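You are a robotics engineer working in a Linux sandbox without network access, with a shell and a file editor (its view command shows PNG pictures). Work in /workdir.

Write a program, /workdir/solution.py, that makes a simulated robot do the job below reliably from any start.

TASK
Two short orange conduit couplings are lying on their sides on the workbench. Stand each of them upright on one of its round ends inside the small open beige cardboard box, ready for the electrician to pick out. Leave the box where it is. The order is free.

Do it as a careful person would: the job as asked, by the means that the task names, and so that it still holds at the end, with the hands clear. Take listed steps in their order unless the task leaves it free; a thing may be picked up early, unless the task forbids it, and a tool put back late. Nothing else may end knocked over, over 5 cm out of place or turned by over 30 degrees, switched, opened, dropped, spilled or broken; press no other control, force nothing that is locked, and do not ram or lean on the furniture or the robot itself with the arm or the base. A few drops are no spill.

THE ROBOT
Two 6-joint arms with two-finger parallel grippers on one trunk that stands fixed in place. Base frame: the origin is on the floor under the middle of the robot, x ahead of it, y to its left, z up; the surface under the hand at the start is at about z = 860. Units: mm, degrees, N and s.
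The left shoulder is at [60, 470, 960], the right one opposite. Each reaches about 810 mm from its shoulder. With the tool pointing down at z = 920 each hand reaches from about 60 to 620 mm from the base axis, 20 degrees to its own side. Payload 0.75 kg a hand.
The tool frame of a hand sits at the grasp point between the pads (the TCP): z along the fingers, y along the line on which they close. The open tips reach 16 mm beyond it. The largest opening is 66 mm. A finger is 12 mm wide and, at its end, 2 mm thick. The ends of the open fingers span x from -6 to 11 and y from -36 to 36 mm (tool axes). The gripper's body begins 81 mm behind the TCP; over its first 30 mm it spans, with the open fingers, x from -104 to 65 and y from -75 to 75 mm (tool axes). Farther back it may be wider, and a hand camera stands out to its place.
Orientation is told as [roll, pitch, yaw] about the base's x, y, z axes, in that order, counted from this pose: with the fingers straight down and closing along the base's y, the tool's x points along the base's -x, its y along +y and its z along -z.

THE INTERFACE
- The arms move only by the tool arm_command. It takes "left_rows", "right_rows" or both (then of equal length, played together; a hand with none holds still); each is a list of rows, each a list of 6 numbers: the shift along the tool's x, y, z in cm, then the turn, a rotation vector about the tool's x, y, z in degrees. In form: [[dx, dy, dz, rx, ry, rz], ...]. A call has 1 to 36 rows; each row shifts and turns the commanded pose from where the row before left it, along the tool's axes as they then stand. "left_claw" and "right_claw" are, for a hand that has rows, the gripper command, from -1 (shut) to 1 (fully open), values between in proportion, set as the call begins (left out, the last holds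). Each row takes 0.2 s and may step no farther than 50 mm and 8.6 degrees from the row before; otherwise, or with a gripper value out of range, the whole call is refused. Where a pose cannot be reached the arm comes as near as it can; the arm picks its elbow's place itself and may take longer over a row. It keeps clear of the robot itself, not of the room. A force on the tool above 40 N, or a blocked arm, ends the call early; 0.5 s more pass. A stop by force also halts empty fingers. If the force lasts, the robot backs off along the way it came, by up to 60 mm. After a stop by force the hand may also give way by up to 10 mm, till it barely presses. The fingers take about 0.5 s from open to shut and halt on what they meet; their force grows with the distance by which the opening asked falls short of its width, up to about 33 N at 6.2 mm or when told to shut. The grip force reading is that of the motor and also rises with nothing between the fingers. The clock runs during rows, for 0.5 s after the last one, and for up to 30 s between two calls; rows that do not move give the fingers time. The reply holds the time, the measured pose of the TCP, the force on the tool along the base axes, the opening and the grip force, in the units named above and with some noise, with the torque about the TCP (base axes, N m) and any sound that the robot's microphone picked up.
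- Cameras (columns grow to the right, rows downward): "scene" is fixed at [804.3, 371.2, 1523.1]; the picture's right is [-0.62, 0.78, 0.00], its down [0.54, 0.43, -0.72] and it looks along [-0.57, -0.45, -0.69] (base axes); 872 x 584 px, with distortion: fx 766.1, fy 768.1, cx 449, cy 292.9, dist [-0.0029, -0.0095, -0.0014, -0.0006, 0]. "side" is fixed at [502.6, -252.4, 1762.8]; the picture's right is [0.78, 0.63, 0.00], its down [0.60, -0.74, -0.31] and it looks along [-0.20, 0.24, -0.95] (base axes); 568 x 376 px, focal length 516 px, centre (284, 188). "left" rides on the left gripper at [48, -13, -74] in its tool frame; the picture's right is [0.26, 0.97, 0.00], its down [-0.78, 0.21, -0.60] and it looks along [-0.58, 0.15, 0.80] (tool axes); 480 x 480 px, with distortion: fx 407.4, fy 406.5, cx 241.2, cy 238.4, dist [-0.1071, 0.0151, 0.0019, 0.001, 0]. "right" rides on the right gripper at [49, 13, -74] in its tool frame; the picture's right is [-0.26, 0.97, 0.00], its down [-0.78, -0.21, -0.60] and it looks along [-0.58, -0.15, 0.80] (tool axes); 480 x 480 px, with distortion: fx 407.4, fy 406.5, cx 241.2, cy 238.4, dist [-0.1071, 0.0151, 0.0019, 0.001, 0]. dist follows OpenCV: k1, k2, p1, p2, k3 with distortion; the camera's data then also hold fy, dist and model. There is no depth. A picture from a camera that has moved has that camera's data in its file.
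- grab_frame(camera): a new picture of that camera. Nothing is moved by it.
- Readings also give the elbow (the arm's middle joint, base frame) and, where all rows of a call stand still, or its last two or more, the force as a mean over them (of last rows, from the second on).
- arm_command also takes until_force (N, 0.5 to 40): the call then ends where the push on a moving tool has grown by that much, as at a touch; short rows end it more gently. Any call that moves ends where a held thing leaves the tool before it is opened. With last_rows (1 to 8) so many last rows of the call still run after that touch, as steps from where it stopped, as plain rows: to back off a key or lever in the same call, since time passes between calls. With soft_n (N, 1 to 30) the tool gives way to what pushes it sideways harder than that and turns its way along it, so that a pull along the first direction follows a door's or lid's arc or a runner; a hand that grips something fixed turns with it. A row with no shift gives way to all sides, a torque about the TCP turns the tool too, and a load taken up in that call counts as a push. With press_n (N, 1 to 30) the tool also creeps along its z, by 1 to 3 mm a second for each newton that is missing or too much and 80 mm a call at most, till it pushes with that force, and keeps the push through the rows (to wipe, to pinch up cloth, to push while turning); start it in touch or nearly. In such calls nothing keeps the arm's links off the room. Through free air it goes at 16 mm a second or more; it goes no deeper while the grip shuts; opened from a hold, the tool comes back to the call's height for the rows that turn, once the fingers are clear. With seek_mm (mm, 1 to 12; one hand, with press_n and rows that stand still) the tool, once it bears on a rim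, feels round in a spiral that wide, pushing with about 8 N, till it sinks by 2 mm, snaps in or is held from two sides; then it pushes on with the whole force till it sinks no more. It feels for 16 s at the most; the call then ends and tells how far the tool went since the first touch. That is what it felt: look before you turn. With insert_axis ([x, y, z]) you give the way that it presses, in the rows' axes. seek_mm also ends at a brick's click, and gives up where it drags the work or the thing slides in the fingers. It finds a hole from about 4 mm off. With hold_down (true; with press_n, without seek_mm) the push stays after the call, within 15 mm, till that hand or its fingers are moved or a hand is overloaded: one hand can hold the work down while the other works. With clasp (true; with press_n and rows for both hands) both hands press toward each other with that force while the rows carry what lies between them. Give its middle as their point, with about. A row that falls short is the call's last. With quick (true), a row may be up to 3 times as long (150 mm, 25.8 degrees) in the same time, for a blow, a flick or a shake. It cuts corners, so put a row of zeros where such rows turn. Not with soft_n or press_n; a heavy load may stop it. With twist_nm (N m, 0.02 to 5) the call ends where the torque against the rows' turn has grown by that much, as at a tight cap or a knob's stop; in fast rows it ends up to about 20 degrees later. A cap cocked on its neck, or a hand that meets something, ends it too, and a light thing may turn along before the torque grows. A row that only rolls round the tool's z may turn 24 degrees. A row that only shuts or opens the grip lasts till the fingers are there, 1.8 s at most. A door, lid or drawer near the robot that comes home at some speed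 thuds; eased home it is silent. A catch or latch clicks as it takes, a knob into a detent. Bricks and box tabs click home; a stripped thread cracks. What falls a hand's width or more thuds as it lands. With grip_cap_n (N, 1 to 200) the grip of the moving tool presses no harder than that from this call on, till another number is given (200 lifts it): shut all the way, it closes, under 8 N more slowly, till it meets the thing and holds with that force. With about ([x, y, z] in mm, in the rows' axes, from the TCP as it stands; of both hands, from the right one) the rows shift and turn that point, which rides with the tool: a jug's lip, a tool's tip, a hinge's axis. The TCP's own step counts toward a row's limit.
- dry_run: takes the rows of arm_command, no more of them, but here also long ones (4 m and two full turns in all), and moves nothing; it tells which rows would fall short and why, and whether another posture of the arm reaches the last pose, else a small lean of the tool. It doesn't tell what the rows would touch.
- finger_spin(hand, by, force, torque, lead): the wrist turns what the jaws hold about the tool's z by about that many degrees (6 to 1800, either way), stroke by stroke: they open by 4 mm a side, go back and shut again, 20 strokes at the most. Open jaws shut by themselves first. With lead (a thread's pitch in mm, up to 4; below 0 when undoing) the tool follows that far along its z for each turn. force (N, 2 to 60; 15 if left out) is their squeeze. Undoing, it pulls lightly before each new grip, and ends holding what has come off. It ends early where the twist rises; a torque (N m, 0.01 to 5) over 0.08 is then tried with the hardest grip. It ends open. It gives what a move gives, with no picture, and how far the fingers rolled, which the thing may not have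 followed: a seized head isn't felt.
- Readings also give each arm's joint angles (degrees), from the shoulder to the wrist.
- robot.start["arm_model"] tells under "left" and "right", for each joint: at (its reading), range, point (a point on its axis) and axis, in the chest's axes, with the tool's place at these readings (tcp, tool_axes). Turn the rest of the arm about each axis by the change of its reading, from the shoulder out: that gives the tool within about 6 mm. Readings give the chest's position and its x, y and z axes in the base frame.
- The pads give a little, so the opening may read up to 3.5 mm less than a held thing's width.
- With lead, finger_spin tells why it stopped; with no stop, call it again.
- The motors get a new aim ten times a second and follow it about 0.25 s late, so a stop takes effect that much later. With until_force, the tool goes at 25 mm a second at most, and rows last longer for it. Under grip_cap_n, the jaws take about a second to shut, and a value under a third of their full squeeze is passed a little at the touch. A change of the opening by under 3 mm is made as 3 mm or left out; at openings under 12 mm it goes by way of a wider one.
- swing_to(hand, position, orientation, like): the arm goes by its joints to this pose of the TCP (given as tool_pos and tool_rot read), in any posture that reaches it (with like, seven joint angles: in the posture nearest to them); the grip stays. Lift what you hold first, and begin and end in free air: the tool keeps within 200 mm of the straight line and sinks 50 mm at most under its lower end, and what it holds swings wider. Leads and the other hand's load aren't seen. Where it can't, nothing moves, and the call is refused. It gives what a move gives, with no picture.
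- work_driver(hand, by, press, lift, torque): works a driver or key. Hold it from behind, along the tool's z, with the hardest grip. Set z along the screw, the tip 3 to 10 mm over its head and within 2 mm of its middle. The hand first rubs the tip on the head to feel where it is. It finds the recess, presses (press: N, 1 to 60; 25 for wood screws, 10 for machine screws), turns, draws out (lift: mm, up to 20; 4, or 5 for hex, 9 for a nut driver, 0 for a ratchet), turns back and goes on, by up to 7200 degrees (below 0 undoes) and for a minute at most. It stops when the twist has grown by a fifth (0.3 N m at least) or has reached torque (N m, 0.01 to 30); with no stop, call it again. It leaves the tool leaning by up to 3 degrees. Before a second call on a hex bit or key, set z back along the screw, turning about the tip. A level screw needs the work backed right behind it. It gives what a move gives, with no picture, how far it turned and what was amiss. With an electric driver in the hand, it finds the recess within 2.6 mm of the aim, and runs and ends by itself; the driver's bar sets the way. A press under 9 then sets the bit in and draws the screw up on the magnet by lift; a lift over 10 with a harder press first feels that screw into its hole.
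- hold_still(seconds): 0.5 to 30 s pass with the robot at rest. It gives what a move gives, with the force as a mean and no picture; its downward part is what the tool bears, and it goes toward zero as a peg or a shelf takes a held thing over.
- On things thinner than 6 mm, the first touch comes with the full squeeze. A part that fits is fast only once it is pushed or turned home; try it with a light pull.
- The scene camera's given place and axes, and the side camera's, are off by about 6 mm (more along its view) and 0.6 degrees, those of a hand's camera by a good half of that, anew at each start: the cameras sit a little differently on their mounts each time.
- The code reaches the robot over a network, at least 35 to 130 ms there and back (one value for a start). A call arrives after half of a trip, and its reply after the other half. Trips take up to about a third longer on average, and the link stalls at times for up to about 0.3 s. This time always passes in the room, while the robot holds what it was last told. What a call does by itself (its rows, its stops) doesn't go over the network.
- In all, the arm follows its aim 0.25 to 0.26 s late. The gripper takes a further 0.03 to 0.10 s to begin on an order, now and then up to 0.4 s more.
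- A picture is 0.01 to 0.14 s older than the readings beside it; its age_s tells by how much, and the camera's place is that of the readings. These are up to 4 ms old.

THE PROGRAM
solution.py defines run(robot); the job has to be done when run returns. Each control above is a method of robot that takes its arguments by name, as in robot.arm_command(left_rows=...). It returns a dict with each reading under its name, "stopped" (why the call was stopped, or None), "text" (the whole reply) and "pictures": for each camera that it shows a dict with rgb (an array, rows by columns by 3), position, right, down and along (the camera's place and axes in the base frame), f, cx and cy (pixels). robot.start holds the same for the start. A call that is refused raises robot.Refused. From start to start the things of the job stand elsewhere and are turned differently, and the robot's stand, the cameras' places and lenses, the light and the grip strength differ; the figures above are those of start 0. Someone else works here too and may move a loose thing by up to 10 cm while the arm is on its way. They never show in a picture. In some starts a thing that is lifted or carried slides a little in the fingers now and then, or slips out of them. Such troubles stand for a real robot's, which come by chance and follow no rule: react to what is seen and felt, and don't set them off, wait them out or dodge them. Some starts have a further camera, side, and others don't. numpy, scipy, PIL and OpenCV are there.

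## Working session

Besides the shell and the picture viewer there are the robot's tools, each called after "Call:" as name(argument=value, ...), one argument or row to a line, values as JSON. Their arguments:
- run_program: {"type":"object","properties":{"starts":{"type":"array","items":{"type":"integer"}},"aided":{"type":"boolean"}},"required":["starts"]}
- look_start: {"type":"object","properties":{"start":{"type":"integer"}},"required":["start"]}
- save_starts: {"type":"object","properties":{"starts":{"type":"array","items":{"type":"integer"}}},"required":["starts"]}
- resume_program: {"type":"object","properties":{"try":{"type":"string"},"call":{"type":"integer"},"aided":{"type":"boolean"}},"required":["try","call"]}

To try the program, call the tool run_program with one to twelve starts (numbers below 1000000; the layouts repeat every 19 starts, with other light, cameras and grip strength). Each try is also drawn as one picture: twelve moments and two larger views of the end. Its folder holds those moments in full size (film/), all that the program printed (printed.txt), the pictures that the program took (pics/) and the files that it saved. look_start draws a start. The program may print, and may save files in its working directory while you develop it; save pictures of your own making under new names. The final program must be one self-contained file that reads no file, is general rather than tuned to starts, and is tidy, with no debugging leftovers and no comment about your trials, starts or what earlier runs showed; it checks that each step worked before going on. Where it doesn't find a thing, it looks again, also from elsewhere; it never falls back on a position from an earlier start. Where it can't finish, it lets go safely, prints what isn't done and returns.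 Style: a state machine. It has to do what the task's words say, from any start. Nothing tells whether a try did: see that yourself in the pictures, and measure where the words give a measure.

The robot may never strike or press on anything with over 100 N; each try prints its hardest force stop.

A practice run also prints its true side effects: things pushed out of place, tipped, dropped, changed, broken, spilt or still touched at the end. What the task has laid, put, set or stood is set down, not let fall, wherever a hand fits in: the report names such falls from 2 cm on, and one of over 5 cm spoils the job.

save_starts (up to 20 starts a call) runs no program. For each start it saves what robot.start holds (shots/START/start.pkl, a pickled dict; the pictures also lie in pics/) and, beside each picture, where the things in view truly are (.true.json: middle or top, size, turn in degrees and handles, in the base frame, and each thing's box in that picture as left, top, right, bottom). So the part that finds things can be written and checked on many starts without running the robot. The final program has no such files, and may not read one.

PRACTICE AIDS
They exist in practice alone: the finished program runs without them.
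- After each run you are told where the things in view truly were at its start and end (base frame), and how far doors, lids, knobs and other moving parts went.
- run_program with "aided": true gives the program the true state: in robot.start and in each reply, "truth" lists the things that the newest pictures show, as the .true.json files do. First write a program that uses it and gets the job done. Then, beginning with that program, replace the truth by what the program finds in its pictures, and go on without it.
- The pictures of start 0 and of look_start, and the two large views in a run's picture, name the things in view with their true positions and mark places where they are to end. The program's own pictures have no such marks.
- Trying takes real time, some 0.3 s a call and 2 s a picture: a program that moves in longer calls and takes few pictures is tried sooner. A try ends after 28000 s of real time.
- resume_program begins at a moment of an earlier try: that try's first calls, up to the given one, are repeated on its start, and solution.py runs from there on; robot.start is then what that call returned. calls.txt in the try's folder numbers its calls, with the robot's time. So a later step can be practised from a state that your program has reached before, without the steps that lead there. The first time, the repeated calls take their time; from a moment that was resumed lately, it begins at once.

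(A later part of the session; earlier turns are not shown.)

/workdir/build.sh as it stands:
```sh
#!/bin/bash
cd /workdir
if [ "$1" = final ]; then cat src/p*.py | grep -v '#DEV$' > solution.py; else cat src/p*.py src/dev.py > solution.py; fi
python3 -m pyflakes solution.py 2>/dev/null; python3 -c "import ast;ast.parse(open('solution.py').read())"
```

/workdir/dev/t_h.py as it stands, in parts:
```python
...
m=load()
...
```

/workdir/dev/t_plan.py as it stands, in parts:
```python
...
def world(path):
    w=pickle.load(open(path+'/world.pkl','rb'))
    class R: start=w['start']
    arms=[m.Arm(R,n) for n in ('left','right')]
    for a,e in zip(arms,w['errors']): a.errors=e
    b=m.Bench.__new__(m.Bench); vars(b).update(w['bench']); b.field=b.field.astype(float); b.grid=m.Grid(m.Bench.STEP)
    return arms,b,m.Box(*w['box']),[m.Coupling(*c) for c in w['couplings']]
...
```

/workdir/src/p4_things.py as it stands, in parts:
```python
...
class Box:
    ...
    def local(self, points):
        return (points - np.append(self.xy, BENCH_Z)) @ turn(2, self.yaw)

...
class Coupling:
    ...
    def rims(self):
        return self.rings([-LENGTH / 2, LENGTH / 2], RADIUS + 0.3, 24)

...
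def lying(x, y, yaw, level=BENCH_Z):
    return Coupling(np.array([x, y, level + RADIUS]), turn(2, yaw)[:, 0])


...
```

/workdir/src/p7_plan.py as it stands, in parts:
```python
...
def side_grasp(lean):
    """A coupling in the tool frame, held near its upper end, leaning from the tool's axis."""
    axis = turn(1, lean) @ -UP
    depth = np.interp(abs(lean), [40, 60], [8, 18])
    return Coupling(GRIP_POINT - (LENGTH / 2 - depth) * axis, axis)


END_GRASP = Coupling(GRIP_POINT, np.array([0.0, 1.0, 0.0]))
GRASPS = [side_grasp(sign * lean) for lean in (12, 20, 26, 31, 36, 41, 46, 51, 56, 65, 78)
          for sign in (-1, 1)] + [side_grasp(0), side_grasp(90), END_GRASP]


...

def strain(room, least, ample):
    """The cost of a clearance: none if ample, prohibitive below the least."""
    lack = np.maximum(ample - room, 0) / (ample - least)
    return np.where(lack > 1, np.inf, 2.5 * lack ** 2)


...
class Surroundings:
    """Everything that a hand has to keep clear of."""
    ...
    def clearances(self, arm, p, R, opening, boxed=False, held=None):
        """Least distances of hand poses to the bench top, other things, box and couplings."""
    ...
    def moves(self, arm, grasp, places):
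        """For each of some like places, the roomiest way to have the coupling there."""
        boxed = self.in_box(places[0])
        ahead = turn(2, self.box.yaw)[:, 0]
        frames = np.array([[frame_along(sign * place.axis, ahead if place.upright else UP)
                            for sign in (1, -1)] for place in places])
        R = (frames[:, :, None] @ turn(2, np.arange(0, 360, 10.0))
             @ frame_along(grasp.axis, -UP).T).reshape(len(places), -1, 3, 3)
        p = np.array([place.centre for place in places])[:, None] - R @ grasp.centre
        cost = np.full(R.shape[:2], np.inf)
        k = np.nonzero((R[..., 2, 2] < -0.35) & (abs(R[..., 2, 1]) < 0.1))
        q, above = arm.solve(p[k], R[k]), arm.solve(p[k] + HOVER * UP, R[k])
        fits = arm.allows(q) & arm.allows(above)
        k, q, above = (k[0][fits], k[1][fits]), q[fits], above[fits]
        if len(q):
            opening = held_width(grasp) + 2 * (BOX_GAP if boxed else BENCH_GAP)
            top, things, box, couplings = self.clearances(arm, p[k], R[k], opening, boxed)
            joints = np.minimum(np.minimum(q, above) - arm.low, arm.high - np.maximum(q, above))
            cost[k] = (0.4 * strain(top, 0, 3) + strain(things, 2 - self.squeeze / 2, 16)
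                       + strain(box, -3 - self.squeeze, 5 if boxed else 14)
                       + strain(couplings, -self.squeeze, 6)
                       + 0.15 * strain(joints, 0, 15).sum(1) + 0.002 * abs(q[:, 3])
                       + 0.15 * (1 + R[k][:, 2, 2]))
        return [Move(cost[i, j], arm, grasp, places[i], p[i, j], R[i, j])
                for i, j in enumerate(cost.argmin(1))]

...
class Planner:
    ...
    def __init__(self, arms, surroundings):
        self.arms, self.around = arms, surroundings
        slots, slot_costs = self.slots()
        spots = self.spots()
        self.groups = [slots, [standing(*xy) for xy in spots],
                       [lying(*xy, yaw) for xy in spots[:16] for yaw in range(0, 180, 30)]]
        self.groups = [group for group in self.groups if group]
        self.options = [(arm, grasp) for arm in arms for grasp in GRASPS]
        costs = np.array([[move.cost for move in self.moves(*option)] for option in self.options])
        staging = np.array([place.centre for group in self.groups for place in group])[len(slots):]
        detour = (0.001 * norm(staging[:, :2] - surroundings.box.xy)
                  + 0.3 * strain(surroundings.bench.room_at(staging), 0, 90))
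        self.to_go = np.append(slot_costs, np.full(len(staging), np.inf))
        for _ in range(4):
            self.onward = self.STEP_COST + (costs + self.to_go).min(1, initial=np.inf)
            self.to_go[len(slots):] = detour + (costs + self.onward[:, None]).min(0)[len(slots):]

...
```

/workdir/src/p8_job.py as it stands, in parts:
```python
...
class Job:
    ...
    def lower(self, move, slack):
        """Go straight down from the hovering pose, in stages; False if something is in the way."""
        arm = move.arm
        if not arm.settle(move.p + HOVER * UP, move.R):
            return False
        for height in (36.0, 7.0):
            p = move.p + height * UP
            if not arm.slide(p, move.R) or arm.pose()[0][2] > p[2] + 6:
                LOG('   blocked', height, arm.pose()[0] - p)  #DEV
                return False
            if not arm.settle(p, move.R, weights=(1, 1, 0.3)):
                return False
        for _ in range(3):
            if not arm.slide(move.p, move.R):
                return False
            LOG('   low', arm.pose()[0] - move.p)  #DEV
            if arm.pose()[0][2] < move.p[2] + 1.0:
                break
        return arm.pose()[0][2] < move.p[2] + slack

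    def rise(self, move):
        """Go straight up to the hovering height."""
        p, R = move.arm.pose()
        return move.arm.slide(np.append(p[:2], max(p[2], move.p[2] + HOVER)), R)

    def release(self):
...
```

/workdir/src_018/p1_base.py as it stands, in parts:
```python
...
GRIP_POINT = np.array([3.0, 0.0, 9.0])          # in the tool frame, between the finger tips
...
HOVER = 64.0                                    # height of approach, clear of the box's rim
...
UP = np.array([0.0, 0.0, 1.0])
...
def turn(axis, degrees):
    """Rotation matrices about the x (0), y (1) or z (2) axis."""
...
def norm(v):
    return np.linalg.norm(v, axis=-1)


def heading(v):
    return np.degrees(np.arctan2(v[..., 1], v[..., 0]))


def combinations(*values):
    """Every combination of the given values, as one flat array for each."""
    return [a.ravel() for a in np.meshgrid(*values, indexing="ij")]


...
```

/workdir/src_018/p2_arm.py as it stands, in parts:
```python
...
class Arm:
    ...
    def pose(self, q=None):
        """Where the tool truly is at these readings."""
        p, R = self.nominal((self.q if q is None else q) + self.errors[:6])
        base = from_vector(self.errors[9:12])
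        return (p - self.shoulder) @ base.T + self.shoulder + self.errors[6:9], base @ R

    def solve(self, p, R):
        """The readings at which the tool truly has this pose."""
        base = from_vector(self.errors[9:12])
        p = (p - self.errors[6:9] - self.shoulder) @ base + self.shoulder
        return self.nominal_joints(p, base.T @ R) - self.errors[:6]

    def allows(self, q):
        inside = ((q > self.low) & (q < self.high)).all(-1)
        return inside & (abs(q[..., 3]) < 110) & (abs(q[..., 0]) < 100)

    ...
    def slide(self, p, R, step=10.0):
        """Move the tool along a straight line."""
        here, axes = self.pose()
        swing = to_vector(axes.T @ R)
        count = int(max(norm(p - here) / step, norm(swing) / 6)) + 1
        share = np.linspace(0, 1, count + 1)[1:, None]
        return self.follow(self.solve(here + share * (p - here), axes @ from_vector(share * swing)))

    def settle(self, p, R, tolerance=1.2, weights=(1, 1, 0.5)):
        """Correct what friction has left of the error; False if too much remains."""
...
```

```bash
cd /workdir && cat src/p3_view.py src/p4_things.py
```

```text
# -------------------------------------------------------------------- cameras

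class View:
    """A picture with the lens and pose of its camera."""

    def __init__(self, picture, arm=None):
        self.rgb = np.asarray(picture["rgb"])
        self.focal = np.array([picture["f"], picture.get("fy", picture["f"])], float)
        self.centre = np.array([picture["cx"], picture["cy"]], float)
        self.dist = np.array(picture.get("dist", np.zeros(5)), float)
        u, _, v = np.linalg.svd(np.array([picture[k] for k in ("right", "down", "along")]).T)
        self.t, self.R = np.array(picture["position"], float), u @ v
        self.told = self.t, self.R
        self.arm = arm
        self.q = arm.joints_of_view(self) if arm else None
        self.fingers = self.finger_mask()
        self.log = np.log(blurred(self.rgb, 0.7) + 6)
        self.grey = self.log.mean(2)
        self.wood, self.orange = self.colours()

    def place(self, error=None):
        """Put the camera where the calibration says it is."""
        if self.arm:
            self.t, self.R = self.arm.camera(*self.arm.pose(self.q))
        else:
            self.t, self.R = self.told[0] + error[:3], from_vector(error[3:]) @ self.told[1]

    def project(self, points):
        """Pixels of points; far outside the picture for those not in front of it."""
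        c = (points - self.t) @ self.R
        depth = np.maximum(c[..., 2], 1e-3)
        x, y = c[..., 0] / depth, c[..., 1] / depth
        r = np.minimum(x * x + y * y, 2.0)
        k1, k2, p1, p2, k3 = self.dist
        gain = 1 + r * (k1 + r * (k2 + r * k3))
        near = r < 2.0
        u = x * gain + near * (2 * p1 * x * y + p2 * (r + 2 * x * x))
        v = y * gain + near * (2 * p2 * x * y + p1 * (r + 2 * y * y))
        return np.clip(np.stack([u, v], -1) * self.focal + self.centre, -9999, 9999)

    def faces(self, point, border=0):
        """Whether a point falls in the picture, so many pixels from its border."""
        pixel = self.project(point)
        return bool(((pixel > border) & (pixel < np.array(self.grey.shape[::-1]) - border)).all())

    def is_steep(self, points, sine=0.4):
        """Whether the camera looks down on points rather than across them."""
        return self.t[2] - points[..., 2] > sine * norm(points - self.t)

    def rays(self, pixels):
        """Lines of sight in the camera's own axes."""
        flat = ((np.asarray(pixels, float) - self.centre) / self.focal).reshape(-1, 1, 2)
        flat = cv2.undistortPoints(flat, np.eye(3), self.dist).reshape(-1, 2)
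        return np.column_stack([flat, np.ones(len(flat))])

    def on_level(self, pixels, z):
        d = self.rays(pixels) @ self.R.T
        return self.t + d * ((z - self.t[2]) / np.minimum(d[:, 2], -1e-3))[:, None]

    def sample(self, image, points, outside=0):
        """Values of an image at a two-dimensional array of points in the room."""
        pixels = self.project(points).astype(np.float32)
        return cv2.remap(image.astype(np.float32), pixels, None, cv2.INTER_LINEAR,
                         borderValue=(outside,) * 3)

    def finger_mask(self):
        """Where a hand's camera may see its own fingers."""
        mask = np.zeros(self.rgb.shape[:2], np.uint8)
        if self.arm:
            p, R = self.arm.nominal(self.q)
            for finger in finger_points(self.arm.width):
                points = p + finger @ R.T
                pixels = self.project(points[(points - self.t) @ self.R[:, 2] > 10])
                cv2.fillConvexPoly(mask, cv2.convexHull(pixels.astype(np.int32)), 1)
        return cv2.dilate(mask, np.ones((25, 25))) > 0

    def window(self, hidden):
        """The line of sight, in the camera's axes, farthest from the fingers and a hidden part."""
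        room = ndimage.distance_transform_edt(np.pad(~(self.fingers | hidden), 1))[1:-1, 1:-1]
        ray = self.rays(np.unravel_index(room.argmax(), room.shape)[::-1])[0]
        return ray / norm(ray)

    def colours(self):
        """Masks of wood or cardboard and of orange, judged against the bench's own hue."""
        red = self.log[..., 0] - self.log[..., 1]
        yellow = self.log[..., 1] - self.log[..., 2]
        warm = (red > 0.02) & (red < 0.5) & (yellow > 0.17) & (yellow < 0.65) & (self.grey > 4.2)
        hue = (np.median(red[warm]), np.median(yellow[warm])) if warm.sum() > 2000 else (0.2, 0.33)
        red, yellow = red - hue[0], yellow - hue[1]
        wood = (abs(red) < 0.13) & (yellow > -0.15) & (yellow < 0.33) & (self.grey > 3.6)
        orange = (red > 0.27) & (yellow > -0.1) & (self.log[..., 0] > 4.0)
        return (wood & ~(self.fingers & (self.grey < 4.45)),
                orange & ~(self.fingers & (self.log[..., 0] < 4.5)))


class Grid:
    """Square cells over the bench; rows run along x and columns along y."""

    def __init__(self, step, area=BENCH_AREA):
        self.step, self.origin = step, np.array([area[0], area[2]])
        self.x, self.y = np.meshgrid(np.arange(area[0], area[1], step),
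                                     np.arange(area[2], area[3], step), indexing="ij")

    def points(self, z):
        return np.stack([self.x, self.y, np.full(self.x.shape, float(z))], -1)

    def place(self, cells):
        return self.origin + self.step * np.asarray(cells)


# ---------------------------------------------------------------- calibration

def grain_features(view):
    """Distinct spots of wood grain: places on the bench, descriptors, lines of sight."""
    grid = Grid(0.8)
    points = grid.points(BENCH_Z)
    usable = (view.sample(view.wood, points) > 0.9) & view.is_steep(points, 0.38)
    usable = cv2.erode(usable.astype(np.uint8), np.ones((11, 11)))
    if usable.sum() < 3000:
        return None
    left, top, width, height = cv2.boundingRect(usable)
    window = np.s_[top:top + height, left:left + width]
    grey = view.sample(view.grey, points[window])
    grain = blurred(grey, 0.8) - blurred(grey, 7)
    grain = np.clip(128 + 900 * grain, 0, 255).astype(np.uint8)
    detector = cv2.SIFT_create(contrastThreshold=0.02, enable_precise_upscale=True)
    keys = sorted(detector.detect(grain, usable[window]), key=lambda k: -k.response)[:1500]
    keys = list({key.pt: key for key in keys}.values())
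    if len(keys) < 20:
        return None
    for key in keys:
        key.angle = 0
    keys, descriptors = detector.compute(grain, keys)
    xy = grid.place(np.array([key.pt[::-1] for key in keys]) + (top, left))
    spots = np.column_stack([xy, np.full(len(xy), BENCH_Z)])
    return xy, descriptors, view.rays(view.project(spots))


def match_grain(first, second):
    """Lines of sight to the same spots of the bench in two views."""
    pairs = [(a.queryIdx, a.trainIdx)
             for a, b in cv2.BFMatcher().knnMatch(first[1], second[1], k=2)
             if a.distance < 0.8 * b.distance]
    pairs = np.array(pairs, int).reshape(-1, 2)
    pairs = pairs[norm(first[0][pairs[:, 0]] - second[0][pairs[:, 1]]) < 90]
    if len(pairs) < 12:
        return None
    _, good = cv2.findHomography(first[0][pairs[:, 0]], second[0][pairs[:, 1]], cv2.RANSAC, 1.2)
    if good is None or good.sum() < 12:
        return None
    pairs = pairs[good.ravel() > 0]
    pairs = pairs[::len(pairs) // 30 + 1]
    return first[2][pairs[:, 0]], second[2][pairs[:, 1]]


class Calibration:
    """Finds the errors of arms and cameras that make all views of the bench agree."""

    ARM_SPREAD = np.array([1.2, 0.6, 0.6, 2.5, 2.5, 2.5] + [2.0] * 3 + [0.4] * 3
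                          + [2.5] * 3 + [0.3] * 3)
    SCENE_SPREAD = np.array([8.0] * 3 + [0.8] * 3)

    def __init__(self, arms):
        self.arms = arms
        self.scene_error = np.zeros(6)
        self.views, self.features, self.matches = [], [], []
        self.agreeing = np.zeros(0, int)

    def add(self, view):
        features = grain_features(view)
        for i, other in enumerate(self.features):
            rays = features and other and match_grain(features, other)
            if rays:
                self.matches.append((len(self.views), i) + rays)
        self.views.append(view)
        self.features.append(features)

    def adopt(self, x):
        for i, arm in enumerate(self.arms):
            arm.errors = x[18 * i:18 * i + 18].copy()
        self.scene_error = x[-6:].copy()
        for view in self.views:
            view.place(self.scene_error)

    def solve(self):
        self.agreeing = np.zeros(len(self.views), int)
        if not self.matches:
            return
        i, j = (np.concatenate([[m[k]] * len(m[2]) for m in self.matches]) for k in (0, 1))
        a, b = (np.vstack([m[k] for m in self.matches]) for k in (2, 3))
        spread = np.concatenate([self.ARM_SPREAD] * len(self.arms) + [self.SCENE_SPREAD])

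        def misses(x):
            self.adopt(x)
            t, R = np.array([v.t for v in self.views]), np.array([v.R for v in self.views])
            d = apply(R[i], a)
            spots = t[i] + d * ((BENCH_Z - t[i, 2]) / d[:, 2])[:, None]
            seen = apply(transposed(R[j]), spots - t[j])
            return (seen[:, :2] / seen[:, 2:] - b[:, :2]) * 400

        x = np.concatenate([arm.errors for arm in self.arms] + [self.scene_error])
        for scale in (30.0, 5.0, 1.5, 0.7, 0.7):
            weight = 1 / np.sqrt(1 + (norm(misses(x))[:, None] / scale) ** 2)
            x = least_squares(lambda x: np.append(misses(x) * weight, x / spread), x,
                              x_scale=spread, method="lm", max_nfev=3 * len(x)).x
        good = norm(misses(x)) < 1.5
        self.agreeing = np.bincount(np.append(i[good], j[good]), minlength=len(self.views))
        LOG('calib', len(good), good.mean(), np.median(norm(misses(x))), self.agreeing, *[a.errors for a in self.arms], self.scene_error)  #DEV

    def trusted_views(self, arm=None):
        return [view for view, count in zip(self.views, self.agreeing)
                if count >= 25 and (arm is None or view.arm is arm)]


# --------------------------------------------------------------------- things

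@dataclass
class Box:
    xy: np.ndarray
    yaw: float
    evidence: float = 0.0       # how well the pictures bear out this place, from 0 to 1

    @property
    def sure(self):
        return self.evidence > 0.52

    @property
    def centre(self):
        return np.append(self.xy, BENCH_Z + BOX_SIZE[2] / 2)

    def near(self, other):
        return norm(self.xy - other.xy) < 4 and abs((self.yaw - other.yaw + 90) % 180 - 90) < 5

    def local(self, points):
        return (points - np.append(self.xy, BENCH_Z)) @ turn(2, self.yaw)

    def world(self, points):
        return points @ turn(2, self.yaw).T + np.append(self.xy, BENCH_Z)

    def corners(self, half, height):
        signs = np.array([[1, 1], [-1, 1], [-1, -1], [1, -1]])
        return self.world(np.column_stack([signs * half, np.full(4, height)]))

    def contains(self, point):
        return bool((abs(self.local(point)[:2]) < BOX_INNER).all())

    def distance(self, points):
        """Distance from points to the box as a solid block."""
        local = self.local(points)
        over = abs(local[..., :2]) - BOX_INNER - BOX_WALL
        return solid_distance(solid_distance(over[..., 0], over[..., 1]), local[..., 2] - BOX_SIZE[2])

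    def room_inside(self, points):
        """Distance from points to the box as a pit whose edge is the rim."""
        local = self.local(points)
        return solid_distance((BOX_INNER - abs(local[..., :2])).min(-1), local[..., 2] - BOX_SIZE[2])

    def hides(self, eye, points):
        """Whether a wall stands between the eye and each point."""
        eye, end = self.local(eye), self.local(points)
        rise = np.maximum(BOX_SIZE[2] - end[:, 2:], 0) / np.maximum(eye[2] - end[:, 2:], 1e-3)
        start, way = end[:, :2], (eye - end)[:, :2] * np.minimum(rise, 1)
        within = (abs(start) < BOX_INNER).all(1) & (abs(start + way) < BOX_INNER).all(1)
        way = np.where(abs(way) < 1e-6, 1e-6, way)
        cuts = (np.array([-1, 1])[:, None, None] * (BOX_INNER + BOX_WALL) - start) / way
        crosses = np.maximum(cuts.min(0).max(1), 0) < np.minimum(cuts.max(0).min(1), 1)
        return crosses & ~within & (end[:, 2] < BOX_SIZE[2])


@dataclass
class Coupling:
    centre: np.ndarray
    axis: np.ndarray

    @property
    def upright(self):
        return abs(self.axis[2]) > 0.97

    def rings(self, stations, radius, count):
        """Circles of points round the axis."""
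        angle, along = combinations(np.arange(count) * 2 * np.pi / count, stations)
        local = np.column_stack([radius * np.cos(angle), radius * np.sin(angle), along])
        return self.centre + local @ frame_along(self.axis, UP).T

    def rims(self):
        return self.rings([-LENGTH / 2, LENGTH / 2], RADIUS + 0.3, 24)

    def filling(self):
        return self.rings(np.linspace(-0.45, 0.45, 6) * LENGTH, 0.88 * RADIUS, 8)

    def distance(self, points):
        along = (points - self.centre) @ self.axis
        across = norm(points - self.centre - along[..., None] * self.axis)
        return solid_distance(across - RADIUS, abs(along) - LENGTH / 2)

    def near(self, other):
        return norm(self.centre - other.centre) < 3.5 and norm(np.cross(self.axis, other.axis)) < 0.09

    def moved(self, p, R):
        return Coupling(p + R @ self.centre, R @ self.axis)

    def seen_from(self, p, R):
        return Coupling((self.centre - p) @ R, self.axis @ R)


def solid_distance(a, b):
    """Distance to the solid in which both of two signed distances are negative."""
    return np.hypot(np.maximum(a, 0), np.maximum(b, 0)) + np.minimum(np.maximum(a, b), 0)


def lying(x, y, yaw, level=BENCH_Z):
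    return Coupling(np.array([x, y, level + RADIUS]), turn(2, yaw)[:, 0])


def standing(x, y, level=BENCH_Z):
    return Coupling(np.array([x, y, level + LENGTH / 2]), UP)


# ------------------------------------------------------------ finding the box

def search_box(views):
    """The place where the box's light rim round its darker inside shows best."""
    grid = Grid(1.5, WORK_AREA)
    points = grid.points(RIM_Z)
    slopes, seen = np.zeros(grid.x.shape + (2,), np.float32), np.zeros(grid.x.shape, np.float32)
    for view in views:
        grey = blurred(view.sample(view.grey, points), 0.7)
        card = cv2.erode((view.sample(view.wood, points) > 0.5).astype(np.uint8), np.ones((3, 3)))
        slope = np.stack(np.gradient(grey), -1)
        slopes += slope * (card / np.hypot(norm(slope), 0.05))[..., None]
        seen += card
    slopes /= np.maximum(seen, 1 + 0.15 * (len(views) - 1))[..., None]
    half = BOX_INNER / grid.step
    best = (-1.0, None)
    for yaw in np.arange(0, 180, 4.0):
        axes = turn(2, yaw)[:2, :2].T
        sides = []
        for k in (0, 1):
            across = (slopes @ axes[k]).astype(np.float32)
            for sign in (-1, 1):
                line = (sign * half[k] * axes[k]
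                        + np.linspace(-0.92, 0.92, 14)[:, None] * half[1 - k] * axes[1 - k])
                sides.append(sign * shifted_mean(across, np.rint(line).astype(int)))
        score = rim_score(np.array(sides))
        cell = np.unravel_index(score.argmax(), score.shape)
        if score[cell] > best[0]:
            best = (score[cell], Box(grid.place(cell), yaw))
    return best[1]


def shifted_mean(image, shifts):
    pad = abs(shifts).max()
    padded, (rows, columns) = np.pad(image, pad), image.shape
    return sum(padded[i:i + rows, j:j + columns] for i, j in shifts + pad) / len(shifts)


def rim_score(sides):
    return 0.6 * sides.mean(0) + 0.4 * sides.min(0)


def rim_edges(box, views):
    """For each side, how strongly the rim's inner edge shows, and how much of it is in view."""
    along = np.linspace(-0.9, 0.9, 20)
    normals = np.array([[1, 0], [-1, 0], [0, 1], [0, -1]])[:, None]
    edge = (normals + along[:, None] * normals[..., ::-1]) * BOX_INNER
    strength, count = np.zeros(4), np.zeros(4)
    for view in views:
        grey, card = [], 1
        for offset in (-1.2, 1.2):
            points = box.world(np.dstack([edge + offset * normals, np.full((4, 20), BOX_SIZE[2])]))
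            grey.append(view.sample(view.grey, points))
            card = card * view.sample(view.wood, points)
        rise = grey[1] - grey[0]
        strength += (card * rise / np.hypot(rise, 0.25)).sum(1)
        count += card.sum(1)
    return strength / np.maximum(count, 8 * min(len(views), 4)), count / (20 * len(views))


def refine_box(box, views):
    """The best fit near this one."""
    def cost(x):
        return -rim_edges(Box(x[:2], x[2]), views)[0].mean()

    offsets = np.column_stack(combinations(range(-8, 9, 2), range(-8, 9, 2), [-3, 0, 3]))
    fit = descend(cost, min(np.append(box.xy, box.yaw) + offsets, key=cost), 1.0)
    return Box(fit.x[:2], fit.x[2], -fit.fun)


def find_box(views, last=None):
    """The likeliest place of the box; where it was last seen it gets the benefit of the doubt."""
    fits = [refine_box(last, views)] if last else []
    if not fits or fits[0].evidence < 0.5:
        fits.append(refine_box(search_box(views), views))
    LOG('    box', *[(fit, fit.evidence) for fit in fits])  #DEV
    for fit in fits:
        fit.evidence += 0.15 * bool(last and last.near(fit))
    return max(fits, key=lambda fit: fit.evidence)
```

```bash
cd /workdir && cat src/p5_couplings.py
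```

```text
# ------------------------------------------------------- finding the couplings

def silhouette(view, coupling):
    return cv2.convexHull(view.project(coupling.rims()).astype(np.float32))[:, 0]


def beyond(polygon, pixels):
    """Signed distance of pixels from a convex polygon, positive outside."""
    edges = np.roll(polygon, -1, 0) - polygon
    normals = edges[:, ::-1] * [1, -1] / np.maximum(norm(edges), 1e-6)[:, None]
    return (pixels @ normals.T - (polygon * normals).sum(1)).max(1)


def mm_per_pixel(view, point):
    return max((point - view.t) @ view.R[:, 2], 30.0) / view.focal[0]


def covered(view, couplings, margin):
    """Mask of the picture's parts that these couplings take up."""
    mask = np.zeros(view.grey.shape, np.uint8)
    for coupling in couplings:
        if view.faces(coupling.centre, -40):
            polygon = np.rint(silhouette(view, coupling)).astype(np.int32)
            cv2.fillConvexPoly(mask, polygon, 1)
            cv2.polylines(mask, [polygon], True, 1,
                          int(2 * margin / mm_per_pixel(view, coupling.centre)) + 3)
    return mask > 0


def outline(view, coupling, box, others):
    """The edge of the orange round a coupling, and which of its points nothing can be hiding."""
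    contours, _ = cv2.findContours(view.orange.astype(np.uint8), cv2.RETR_EXTERNAL,
                                   cv2.CHAIN_APPROX_NONE)
    pixels = np.vstack([np.zeros((0, 2), int)] + [c[:, 0] for c in contours if len(c) > 12])
    near = covered(view, [coupling], 7.0) & ~covered(view, others, 1.0)
    near &= ~ndimage.binary_dilation(view.fingers, iterations=2)
    pixels = pixels[near[pixels[:, 1], pixels[:, 0]]]
    pixels = pixels[::len(pixels) // 70 + 1]
    if len(pixels) < 10:
        return None
    light = np.pad(view.grey[1:-1, 1:-1] > DARK, 1).astype(np.uint8) | view.orange
    light[[0, -1]] = light[:, [0, -1]] = 0
    clear = cv2.erode(light, np.ones((7, 7)))[pixels[:, 1], pixels[:, 0]] > 0
    if box:
        depth = (coupling.centre - view.t) @ view.R[:, 2]
        points = view.t + view.rays(pixels) @ view.R.T * depth
        clear &= ~box.hides(view.t, points - 6 * UP)
    return pixels, clear


def fit_coupling(make, start, views, box=None, others=(), spread=None):
    """Fit make(x) to the orange outlines; returns the coupling and what is left of the misfit."""
    x = start = np.array(start, float)
    for softness in (3.0, 1.0):
        edges = [(view, outline(view, make(x), box, others)) for view in views
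                 if view.faces(make(x).centre, -40)]
        edges = [(view, *edge) for view, edge in edges if edge]
        if not edges:
            return make(x), np.inf

        def misfit(x):
            coupling, parts = make(x), []
            for view, pixels, clear in edges:
                scale = mm_per_pixel(view, coupling.centre)
                off = (beyond(silhouette(view, coupling), pixels) + EDGE_PIXELS) * scale
                loss = np.log1p((off / softness / np.hypot(0.7 * scale, 0.45)) ** 2)
                parts.append(np.sign(off) * np.sqrt(loss * np.where(clear | (off > 0), 1, 0.08)))
            return np.concatenate(parts + ([] if spread is None else [(x - start) / spread]))

        step = least_squares(lambda d: misfit(x + d - 100), np.full(len(x), 100.0),
                             diff_step=1e-3, xtol=1e-4, ftol=1e-3, max_nfev=25)
        x = x + step.x - 100
    return make(x), np.mean(step.fun ** 2)


def fit_resting(coupling, views, box, others):
    """Fit a coupling that lies or stands on the bench or on the floor of the box."""
    level = FLOOR_Z if box and box.contains(coupling.centre) else BENCH_Z
    if coupling.upright:
        return fit_coupling(lambda x: standing(*x, level), coupling.centre[:2], views, box, others)
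    return fit_coupling(lambda x: lying(*x, level), [*coupling.centre[:2], heading(coupling.axis)],
                        views, box, others)


def fit_free(coupling, views, box, others):
    """Fit a coupling that may lean on something."""
    across = frame_along(coupling.axis, UP)[:, :2]
    return fit_coupling(lambda x: Coupling(x[:3], from_vector(across @ x[3:]) @ coupling.axis),
                        [*coupling.centre, 0, 0], views, box, others, spread=[8, 8, 8, 20, 20])


def fit_outlines(coupling, views, box, others):
    """The pose that explains the outlines best; one that seems to stand may lie after all."""
    guesses = [lying(*coupling.centre[:2], yaw) for yaw in range(0, 180, 45) if coupling.upright]
    resting, misfit = min((fit_resting(guess, views, box, others) for guess in [coupling] + guesses),
                          key=lambda fit: fit[1])
    leaning, least = fit_free(resting, views, box, others)
    LOG('  fit', resting, misfit, leaning, least)  #DEV
    return leaning if least < 0.6 * misfit - 0.1 else resting


def fit_mouth(near, reach, views, box, others):
    """The standing coupling whose light rim round its dark bore shows near a place, if any."""
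    level = FLOOR_Z if box and box.contains(near) else BENCH_Z
    best = standing(*near[:2], level)
    for reach, step in ((reach, 1.0), (1, 0.25)):
        across = np.arange(-reach, reach + step, step)
        shifts = np.column_stack(combinations(across, across, [-2, 0, 2]))
        rim, bore = (best.rings([LENGTH / 2], RADIUS - inset, 24) + shifts[:, None]
                     for inset in (0.9, 3.1))
        contrasts = []
        for view in views:
            rise = view.sample(view.log[..., 0], rim) - view.sample(view.log[..., 0], bore)
            contrasts.append((view.sample(view.orange, rim) * rise / np.hypot(rise, 0.2)).mean(1))
        free = np.all([other.distance(best.centre + shifts) > 5 for other in others], 0)
        k = (free * np.maximum(contrasts, 0).sum(0)).argmax()
        best = standing(*(best.centre + shifts[k])[:2], level)
    contrasts = np.array(contrasts)[:, k]
    LOG('    mouth', best, shifts[k, 2], np.round(100 * contrasts).astype(int))  #DEV
    return best if (contrasts > 0.45).sum() >= 2 and not is_gone(best, views, box, 0.24) else None


def edge_contrast(view, redness, coupling, band):
    """How much redder the picture is just inside a coupling's outline than just outside."""
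    polygon = silhouette(view, coupling)
    edges = np.roll(polygon, -1, 0) - polygon
    ends = np.cumsum(norm(edges))
    along = np.linspace(0, ends[-1], 80, endpoint=False)
    k = np.searchsorted(ends, along, side="right")
    ways = edges[k] / norm(edges[k])[:, None]
    pixels = polygon[k] + edges[k] + ways * (along - ends[k])[:, None]
    out = band * ways[:, ::-1] * [1, -1]
    inside, outside = cv2.remap(redness, np.float32([pixels - out, pixels + out]), None,
                                cv2.INTER_LINEAR)
    return np.mean((inside - outside) / np.hypot(inside - outside, 0.2))


def fit_held(grasp, view):
    """Where the coupling now sits between the fingers, from the hand's own camera."""
    sight = (grasp.centre - view.arm.mount[0]) * [1, 0, 1]
    axes = frame_along(sight / norm(sight), [1.0, 0.0, 0.0])
    spread = np.array([5, 1.5, 4, 2, 7, 2])     # likely shifts and turns
    pose = view.arm.pose(view.q)

    def slid(x):
        shift, swing = np.split(x * spread, 2)
        return Coupling(grasp.centre + axes @ shift, from_vector(swing) @ grasp.axis)

    def cost(x):
        return (0.06 * np.log1p(x ** 2).sum()
                - edge_contrast(view, redness, slid(x).moved(*pose), band))

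    starts = np.column_stack(combinations(np.arange(-3, 3.1, 0.5), [0], [-1.5, 0, 1.5], [0],
                                          range(-4, 5), [0]))
    for band in (10, 4, 2):
        redness = blurred(view.log[..., 0] - view.log[..., 1], band / 3)
        fit = descend(cost, min(starts, key=cost), 0.4)
        starts = [fit.x, np.zeros(6)]
    LOG('    grasp', fit.x * spread, -fit.fun)  #DEV
    fit.x[2] *= 0.6     # apparent size is only a weak cue to distance
    return centred(slid(fit.x), grasp)


def colour_shares(points, view, box, taken):
    """For sets of points, the shares that look orange and that plainly do not."""
    bare = view.sample(view.wood & ~taken, points)
    if box:
        bare = bare * ~box.hides(view.t, points.reshape(-1, 3)).reshape(bare.shape)
    return view.sample(view.orange & ~taken, points).mean(1), bare.mean(1)


def is_seen(coupling, views, box, others=()):
    """Whether the pictures bear out a coupling at this place."""
    shares = np.array([colour_shares(coupling.filling()[None], view, box,
                                     covered(view, others, 0.0)) for view in views])
    orange, bare = shares[..., 0].T
    LOG('    seen', np.round(orange * 100).astype(int), np.round(bare * 100).astype(int))  #DEV
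    return orange.max() > 0.3 and bare.sum() < 0.12 * orange.sum()


def sightings(coupling, views):
    return sum(view.sample(view.orange, coupling.filling()[None]).mean() > 0.25 for view in views)


def is_gone(coupling, views, box, share=0.15):
    """Whether any picture shows bare bench where the coupling should be."""
    points = coupling.filling()[None]
    LOG('    gone?', [np.round(colour_shares(points, view, box, np.False_), 2).ravel().tolist() for view in views])  #DEV
    return any(colour_shares(points, view, box, np.False_)[1][0] > share for view in views)


def search_couplings(views, box, known, count):
    """The known couplings, and rough poses of others wherever the views agree on orange."""
    grid = Grid(3.0, WORK_AREA)
    found, tried = list(known), list(known)
    shapes = [standing(0, 0)] + [lying(0, 0, yaw) for yaw in range(0, 180, 15)]
    shifts = np.column_stack(combinations(range(-24, 25, 4), range(-24, 25, 4), [0]))
    for _ in range(count + 3):
        taken = [covered(view, tried, 2.0) for view in views]
        votes = sum(view.sample(view.orange & ~mask, grid.points(BENCH_Z + height))
                    for view, mask in zip(views, taken) for height in (12, 24, 38))
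        votes = blurred(votes, 2.5)
        if len(found) == count or votes.max() < 0.8:
            break
        places = np.append(grid.place(np.unravel_index(votes.argmax(), votes.shape)), 0) + shifts
        points = np.vstack([shape.filling() + places[:, None] for shape in shapes])
        shares = [colour_shares(points, view, box, mask) for view, mask in zip(views, taken)
                  if view.faces(places.mean(0) + BENCH_Z * UP, -150)]
        score = sum(orange - 1.5 * bare for orange, bare in shares)
        shape, place = divmod(score.argmax(), len(places))
        guess = shapes[shape].moved(places[place], np.eye(3))
        guess = fit_resting(guess, views, box, found)[0]
        tried.append(guess)
        if is_seen(guess, views, box, found) or is_seen(fit_free(guess, views, box, found)[0],
                                                        views, box, found):
            found.append(guess)
    return found


def find_couplings(views, box, count=COUPLINGS):
    """Up to so many couplings that the pictures show, those standing in the box first."""
    boxed = []
    while box and len(boxed) < count:
        coupling = fit_mouth(box.centre, 32, views, box, boxed)
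        if not coupling or not box.contains(coupling.centre):
            break
        boxed.append(coupling)
    found = search_couplings(views, box, boxed, count)
    for i in range(len(boxed), len(found)):
        others = found[:i] + found[i + 1:]
        found[i] = (fit_mouth(found[i].centre, 12, views, box, others)
                    or fit_outlines(found[i], views, box, others))
    return found
```

```bash
cd /workdir && sed -i "s/^MODE = .*/MODE = None/" src/dev.py && ./build.sh final && wc -l solution.py && awk 'length>100{print FILENAME": "FNR": "length}' solution.py; grep -n "LOG\|DEV\|FORCE(\|SAVE\|debug" solution.py; python3 -m pyflakes solution.py; python3 -m pycodestyle --max-line-length=100 solution.py 2>&1 | head; ls runs
```

```text
1651 solution.py
solution.py: 561: 102
solution.py: 566: 101
solution.py: 607: 102
solution.py: 803: 101
solution.py: 988: 103
solution.py: 995: 101
solution.py: 1021: 101
solution.py: 1045: 103
solution.py: 1092: 101
solution.py: 1129: 102
solution.py: 1378: 101
solution.py: 1484: 101
python3.13: No module named pycodestyle
003_start9
004_start4
004_start9
005_start9
006_start16
007_start12
007_start2
007_start5
008_start0
008_start12
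008_start2
008_start5
008_start6
008_start8
009_start10
009_start5
010_start0
010_start1
010_start11
010_start12
010_start13
010_start2
010_start3
010_start4
010_start6
010_start7
010_start8
010_start9
011_start1003
011_start1008
011_start116
011_start128
011_start129
011_start130
011_start131
011_start132
011_start20015
011_start31111
012_start190
012_start229
012_start268
012_start307
012_start346
012_start385
012_start424
012_start463
012_start502
012_start541
012_start580
012_start619
013_start639
013_start678
013_start717
013_start756
013_start795
014_start834
014_start873
014_start913
015_start834
015_start873
016_start913
016_start954
016_start999
017_start954
018_start2014
018_start2110
018_start2206
018_start2321
018_start2417
018_start3223
018_start3319
018_start3415
018_start3530
018_start3626
018_start3722
018_start3818
019_start4001
019_start4040
019_start4085
019_start678
019_start795
020_start4118
020_start4157
020_start913
020_start954
python3.13: No module named pyflakes
```

```bash
cd /workdir && ./build.sh && cat dev/t_plan.py && for d in runs/020_*; do echo $d; grep "INJECT drop" -A40 $d/log.txt | grep "STATE choose" | head -1 | cut -c1-220; done
```

```text
import sys,re,time; sys.path.insert(0,'/workdir/dev')
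from t_h import *
def world(path):
    w=pickle.load(open(path+'/world.pkl','rb'))
    class R: start=w['start']
    arms=[m.Arm(R,n) for n in ('left','right')]
    for a,e in zip(arms,w['errors']): a.errors=e
    b=m.Bench.__new__(m.Bench); vars(b).update(w['bench']); b.field=b.field.astype(float); b.grid=m.Grid(m.Bench.STEP)
    return arms,b,m.Box(*w['box']),[m.Coupling(*c) for c in w['couplings']]
def short(mv,S):
    g=mv.grasp.axis; k='B' if S.in_box(mv.place) else 'S' if mv.place.upright else 'L'
    op=S.roomiest_opening(mv); cl=S.clearances(mv.arm,mv.p[None],mv.R[None],op,S.in_box(mv.place))[:,0]
    return k+('(%d/%d)'%(cl[2],min(cl[3],9)) if k=='B' else '') , mv.arm.name[0]+('E' if abs(g[1])>.7 else str(round(np.degrees(np.arctan2(-g[0],-g[2])))))
def chain(arms,bench,box,cs):
    out=[];tot=0
    cs=sorted(cs,key=lambda c:m.norm(c.centre[:2]-box.xy))
    for i in range(len(cs)):
        P=m.Planner(arms,m.Surroundings(bench,box,cs[:i]+cs[i+1:])); s=''
        for k in range(5):
            mv=P.pick(cs[i],[])
            if k==0: tot+=mv.cost
            if not np.isfinite(mv.cost): s+=' INF'; break
            mv.arm.q=mv.arm.solve(mv.p,mv.R); pl=P.place(mv.arm,mv.grasp); cs[i]=pl.place
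            a,b=short(pl,P.around); s+=f' {b}>{a}'
            if P.around.in_box(pl.place): break
        out.append(s)
    return '%.1f'%tot+' ;'.join(out)
if __name__=='__main__':
    for path in sys.argv[2:]:
        r=[]
        for low in sys.argv[1].split(','):
            arms,b,box,cs=world(path)
            for a in arms: a.low[2]=float(low)
            r.append(chain(arms,b,box,cs).ljust(62))
        print(path[-7:],'|'.join(r),flush=True)
runs/020_start4118
[138#68] STATE choose c[450, -20, 877] y-77.0 t122 s[425, -18, 885] y-168.0 t0 c[516, 157, 873] y-153.0 t0
runs/020_start4157
[150#75] STATE choose c[423, -62, 873] y-76.0 t0 s[380, 158, 885] y109.0 t0 c[364, 179, 877] y-161.0 t148
runs/020_start913
[206#101] STATE choose c[442, 41, 877] y149.0 t121 s[436, 14, 885] y60.0 t0 c[628, 116, 873] y150.0 t0
runs/020_start954
[183#96] STATE choose c[361, 49, 877] y93.0 t121 s[353, 48, 885] y-62.0 t0 c[578, 43, 873] y-65.0 t0
```

```bash
cd /workdir && cat > dev/t_inbox.py <<'E'
import sys; sys.path.insert(0,'/workdir/dev')
from t_plan import *
cases={'020_start4118':((450,-20),-77,(425,-18),-168),'020_start4157':((364,179),-161,(380,158),109),'020_start913':((442,41),149,(436,14),60),'020_start954':((361,49),93,(353,48),-62)}
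def best(arms,box,c,depth,rollmax,gap):
    S=m.Surroundings(None,box,[]); out=[]
    for arm in arms:
        lean,roll,flip,along=m.combinations(range(-40,41,10),[r for r in range(-30,31,5) if abs(r)<=rollmax],[0,180],[-14,-7,0,7,14])
        R=m.turn(2,m.heading(c.axis)+flip)@m.turn(0,roll)@m.turn(1,lean)@m.TOOL_DOWN
        p=c.centre+along[:,None]*c.axis-R@np.array([3,0,depth])
        q=arm.solve(p,R); ok=arm.allows(q)&arm.allows(arm.solve(p+64*m.UP,R))
        if not ok.any(): continue
        cl=S.clearances(arm,p,R,26+2*gap,True)[2]; cl[~ok]=-99; k=cl.argmax(); out.append((round(cl[k],1),lean[k],roll[k],along[k]))
    return max(out)
for name,(cxy,cy,bxy,by) in cases.items():
    arms,b,box,cs=world('runs/'+name); box=m.Box(np.array(bxy,float),by)
    for yaw in (cy,cy+90):
      c=m.lying(*cxy,yaw,864)
      if (abs(box.local(c.rims())[:,:2])<m.BOX_INNER+2).all():
        print(name,box.local(c.centre)[:2],(yaw-by)%180)
        for depth in (9,14,17,20): print('  ',depth,[tuple(map(float,best(arms,box,c,depth,r,2))) for r in (0,30)])
E
python3 dev/t_inbox.py
```

```text
020_start4118 [-24.    7.2] 91
   9 [(-15.0, -20.0, 0.0, -14.0), (-2.7, 0.0, 30.0, -14.0)]
   14 [(-12.9, -20.0, 0.0, -14.0), (-1.1, 0.0, 25.0, -14.0)]
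   17 [(-12.8, 20.0, 0.0, -14.0), (0.2, 0.0, 25.0, -14.0)]
   20 [(-10.7, -20.0, 0.0, -14.0), (1.4, 0.0, 25.0, -14.0)]
020_start4157 [25.1  8.3] 90
   9 [(-14.5, 0.0, 0.0, -7.0), (-3.8, 0.0, 30.0, -7.0)]
   14 [(-12.3, 0.0, 0.0, -7.0), (-1.8, -10.0, 30.0, -14.0)]
   17 [(-12.0, 0.0, 0.0, -14.0), (0.2, 0.0, 30.0, -7.0)]
   20 [(-10.1, 0.0, 0.0, -14.0), (0.4, 0.0, -25.0, -7.0)]
020_start913 [26.4  8.3] 89
   9 [(-15.8, 10.0, 0.0, -14.0), (-5.0, 0.0, 30.0, -14.0)]
   14 [(-13.7, -10.0, 0.0, -7.0), (-2.5, 0.0, -30.0, -14.0)]
   17 [(-13.6, 10.0, 0.0, -14.0), (-1.0, 0.0, -30.0, -14.0)]
   20 [(-11.5, -10.0, 0.0, -7.0), (0.3, 0.0, -30.0, -7.0)]
020_start954 [2.9 7.5] 155
   9 [(-6.2, -10.0, 0.0, -7.0), (-4.3, 0.0, 5.0, -7.0)]
   14 [(-4.4, -10.0, 0.0, -7.0), (-3.0, -10.0, 5.0, -14.0)]
   17 [(-4.0, 0.0, 0.0, -14.0), (-2.0, 0.0, 5.0, -7.0)]
   20 [(-1.9, 0.0, 0.0, -14.0), (-1.2, -10.0, 10.0, -7.0)]
020_start954 [2.9 7.5] 65
   9 [(-0.6, -10.0, 0.0, 14.0), (-0.6, -10.0, 0.0, 14.0)]
   14 [(0.8, 0.0, 0.0, 7.0), (0.8, 0.0, 0.0, 7.0)]
   17 [(3.1, -10.0, 0.0, 14.0), (3.1, -10.0, 0.0, 14.0)]
   20 [(4.1, 0.0, 0.0, 7.0), (4.1, 0.0, 0.0, 7.0)]
```

```bash
cd /workdir && cp -r src src_020 && python3 - <<'E'
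import sys; sys.path.insert(0,'dev'); from sub import sub
sub('p7_plan.py',
('''GRASPS = [side_grasp(sign * lean) for lean in (12, 20, 26, 31, 36, 41, 46, 51, 56, 65, 78)
          for sign in (-1, 1)] + [side_grasp(0), side_grasp(90), END_GRASP]
''','''TIP_GRASPS = [Coupling(GRIP_POINT + [x, 0, 7], np.array([1.0, 0.0, 0.0])) for x in (-11, 0, 11)]
GRASPS = [side_grasp(sign * lean) for lean in (12, 20, 26, 31, 36, 41, 46, 51, 56, 65, 78)
          for sign in (-1, 1)] + [side_grasp(0), side_grasp(90), END_GRASP] + TIP_GRASPS
'''),
('''def strain(room, least, ample):''','''def way_up(R):
    """Shift for each mm of height on the steepest line in the plane between the fingers."""
    way = UP - R[..., 2:, 1] * R[..., 1]
    return way / way[..., 2:]


def strain(room, least, ample):'''),
('''    @property
    def hovering(self):
        """The joint position right above this pose."""
        return self.arm.solve(self.p + HOVER * UP, self.R)
''','''    def above(self, height):
        return self.p + height * way_up(self.R)

    @property
    def hovering(self):
        """The joint position from which the hand goes down to this pose."""
        return self.arm.solve(self.above(HOVER), self.R)
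'''),
('''        k = np.nonzero((R[..., 2, 2] < -0.35) & (abs(R[..., 2, 1]) < 0.1))
        q, above = arm.solve(p[k], R[k]), arm.solve(p[k] + HOVER * UP, R[k])
''','''        cant = 0.52 if boxed and not places[0].upright else 0.1     # of the line of closing
        k = np.nonzero((R[..., 2, 2] < -0.35) & (abs(R[..., 2, 1]) < cant))
        q, above = arm.solve(p[k], R[k]), arm.solve(p[k] + HOVER * way_up(R[k]), R[k])
'''),
('''                       + strain(box, -3 - self.squeeze, 5 if boxed else 14)
''','''                       + (strain(box, -3 - self.squeeze / 4, 5) if boxed
                          else strain(box, -3 - self.squeeze, 14))
'''),
('''        for _ in range(4):
            self.onward = self.STEP_COST + (costs + self.to_go).min(1, initial=np.inf)
''','''        shallow = np.array([norm(np.cross(grasp.centre - GRIP_POINT, grasp.axis))
                            for _, grasp in self.options])
        for _ in range(4):
            self.onward = self.STEP_COST + 0.4 * shallow + (costs + self.to_go).min(1)
'''))
sub('p8_job.py',
('''        """Go straight down from the hovering pose, in stages; False if something is in the way."""
        arm = move.arm
        if not arm.settle(move.p + HOVER * UP, move.R):''','''        """Go down from the hovering pose, in stages; False if something is in the way."""
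        arm = move.arm
        if not arm.settle(move.above(HOVER), move.R):'''),
('''            p = move.p + height * UP
''','''            p = move.above(height)
'''),
('''        """Go straight up to the hovering height."""
        p, R = move.arm.pose()
        return move.arm.slide(np.append(p[:2], max(p[2], move.p[2] + HOVER)), R)
''','''        """Go back up to the hovering height."""
        p, R = move.arm.pose()
        return move.arm.slide(p + max(move.p[2] + HOVER - p[2], 0) * way_up(move.R), R)
'''))
E
grep -n "initial=np.inf" src/p7_plan.py; ./build.sh; python3 dev/t_plan.py 40 runs/018_* runs/020_* | cut -c1-120
```

```text
art2014 8.5 l46>B(0/9) ; r-36>S l31>B(0/6)                            
art2110 5.9 r-41>B(0/9) ; l-46>S l20>B(2/7)                           
art2206 7.1 lE>L l-36>B(0/9) ; r56>S l26>B(1/9)                       
art2321 6.4 l-36>B(1/9) ; r-41>S l31>B(1/7)                           
art2417 5.6 r-51>S l20>B(2/9) ; l51>S l12>B(2/9)                      
art3223 5.7 l-51>S l12>B(2/9) ; l-36>S l12>B(2/9)                     
art3319 5.5 l-51>S l0>B(3/9) ; l-46>S l0>B(3/9)                       
art3415 5.5 r-36>B(1/9) ; l51>S r12>B(2/9)                            
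art3530 5.0 l-36>B(1/9) ; l-46>S l12>B(2/9)                           
art3626 5.6 l-46>S l12>B(2/9) ; l56>S l12>B(2/9)                      
art3722 5.0 l-36>B(1/9) ; l-46>S l-12>B(2/7)                          
art3818 6.5 l-36>B(1/9) ; l-46>S l31>B(1/7)                           
art4118 inf r20>B(2/9) ; INF                                          
art4157 inf l0>B(3/9) ; INF                                           
tart913 inf l26>B(1/9) ; INF                                          
tart954 5.4 r-51>S l20>B(2/9) ; l51>S l12>B(2/9)                      
```

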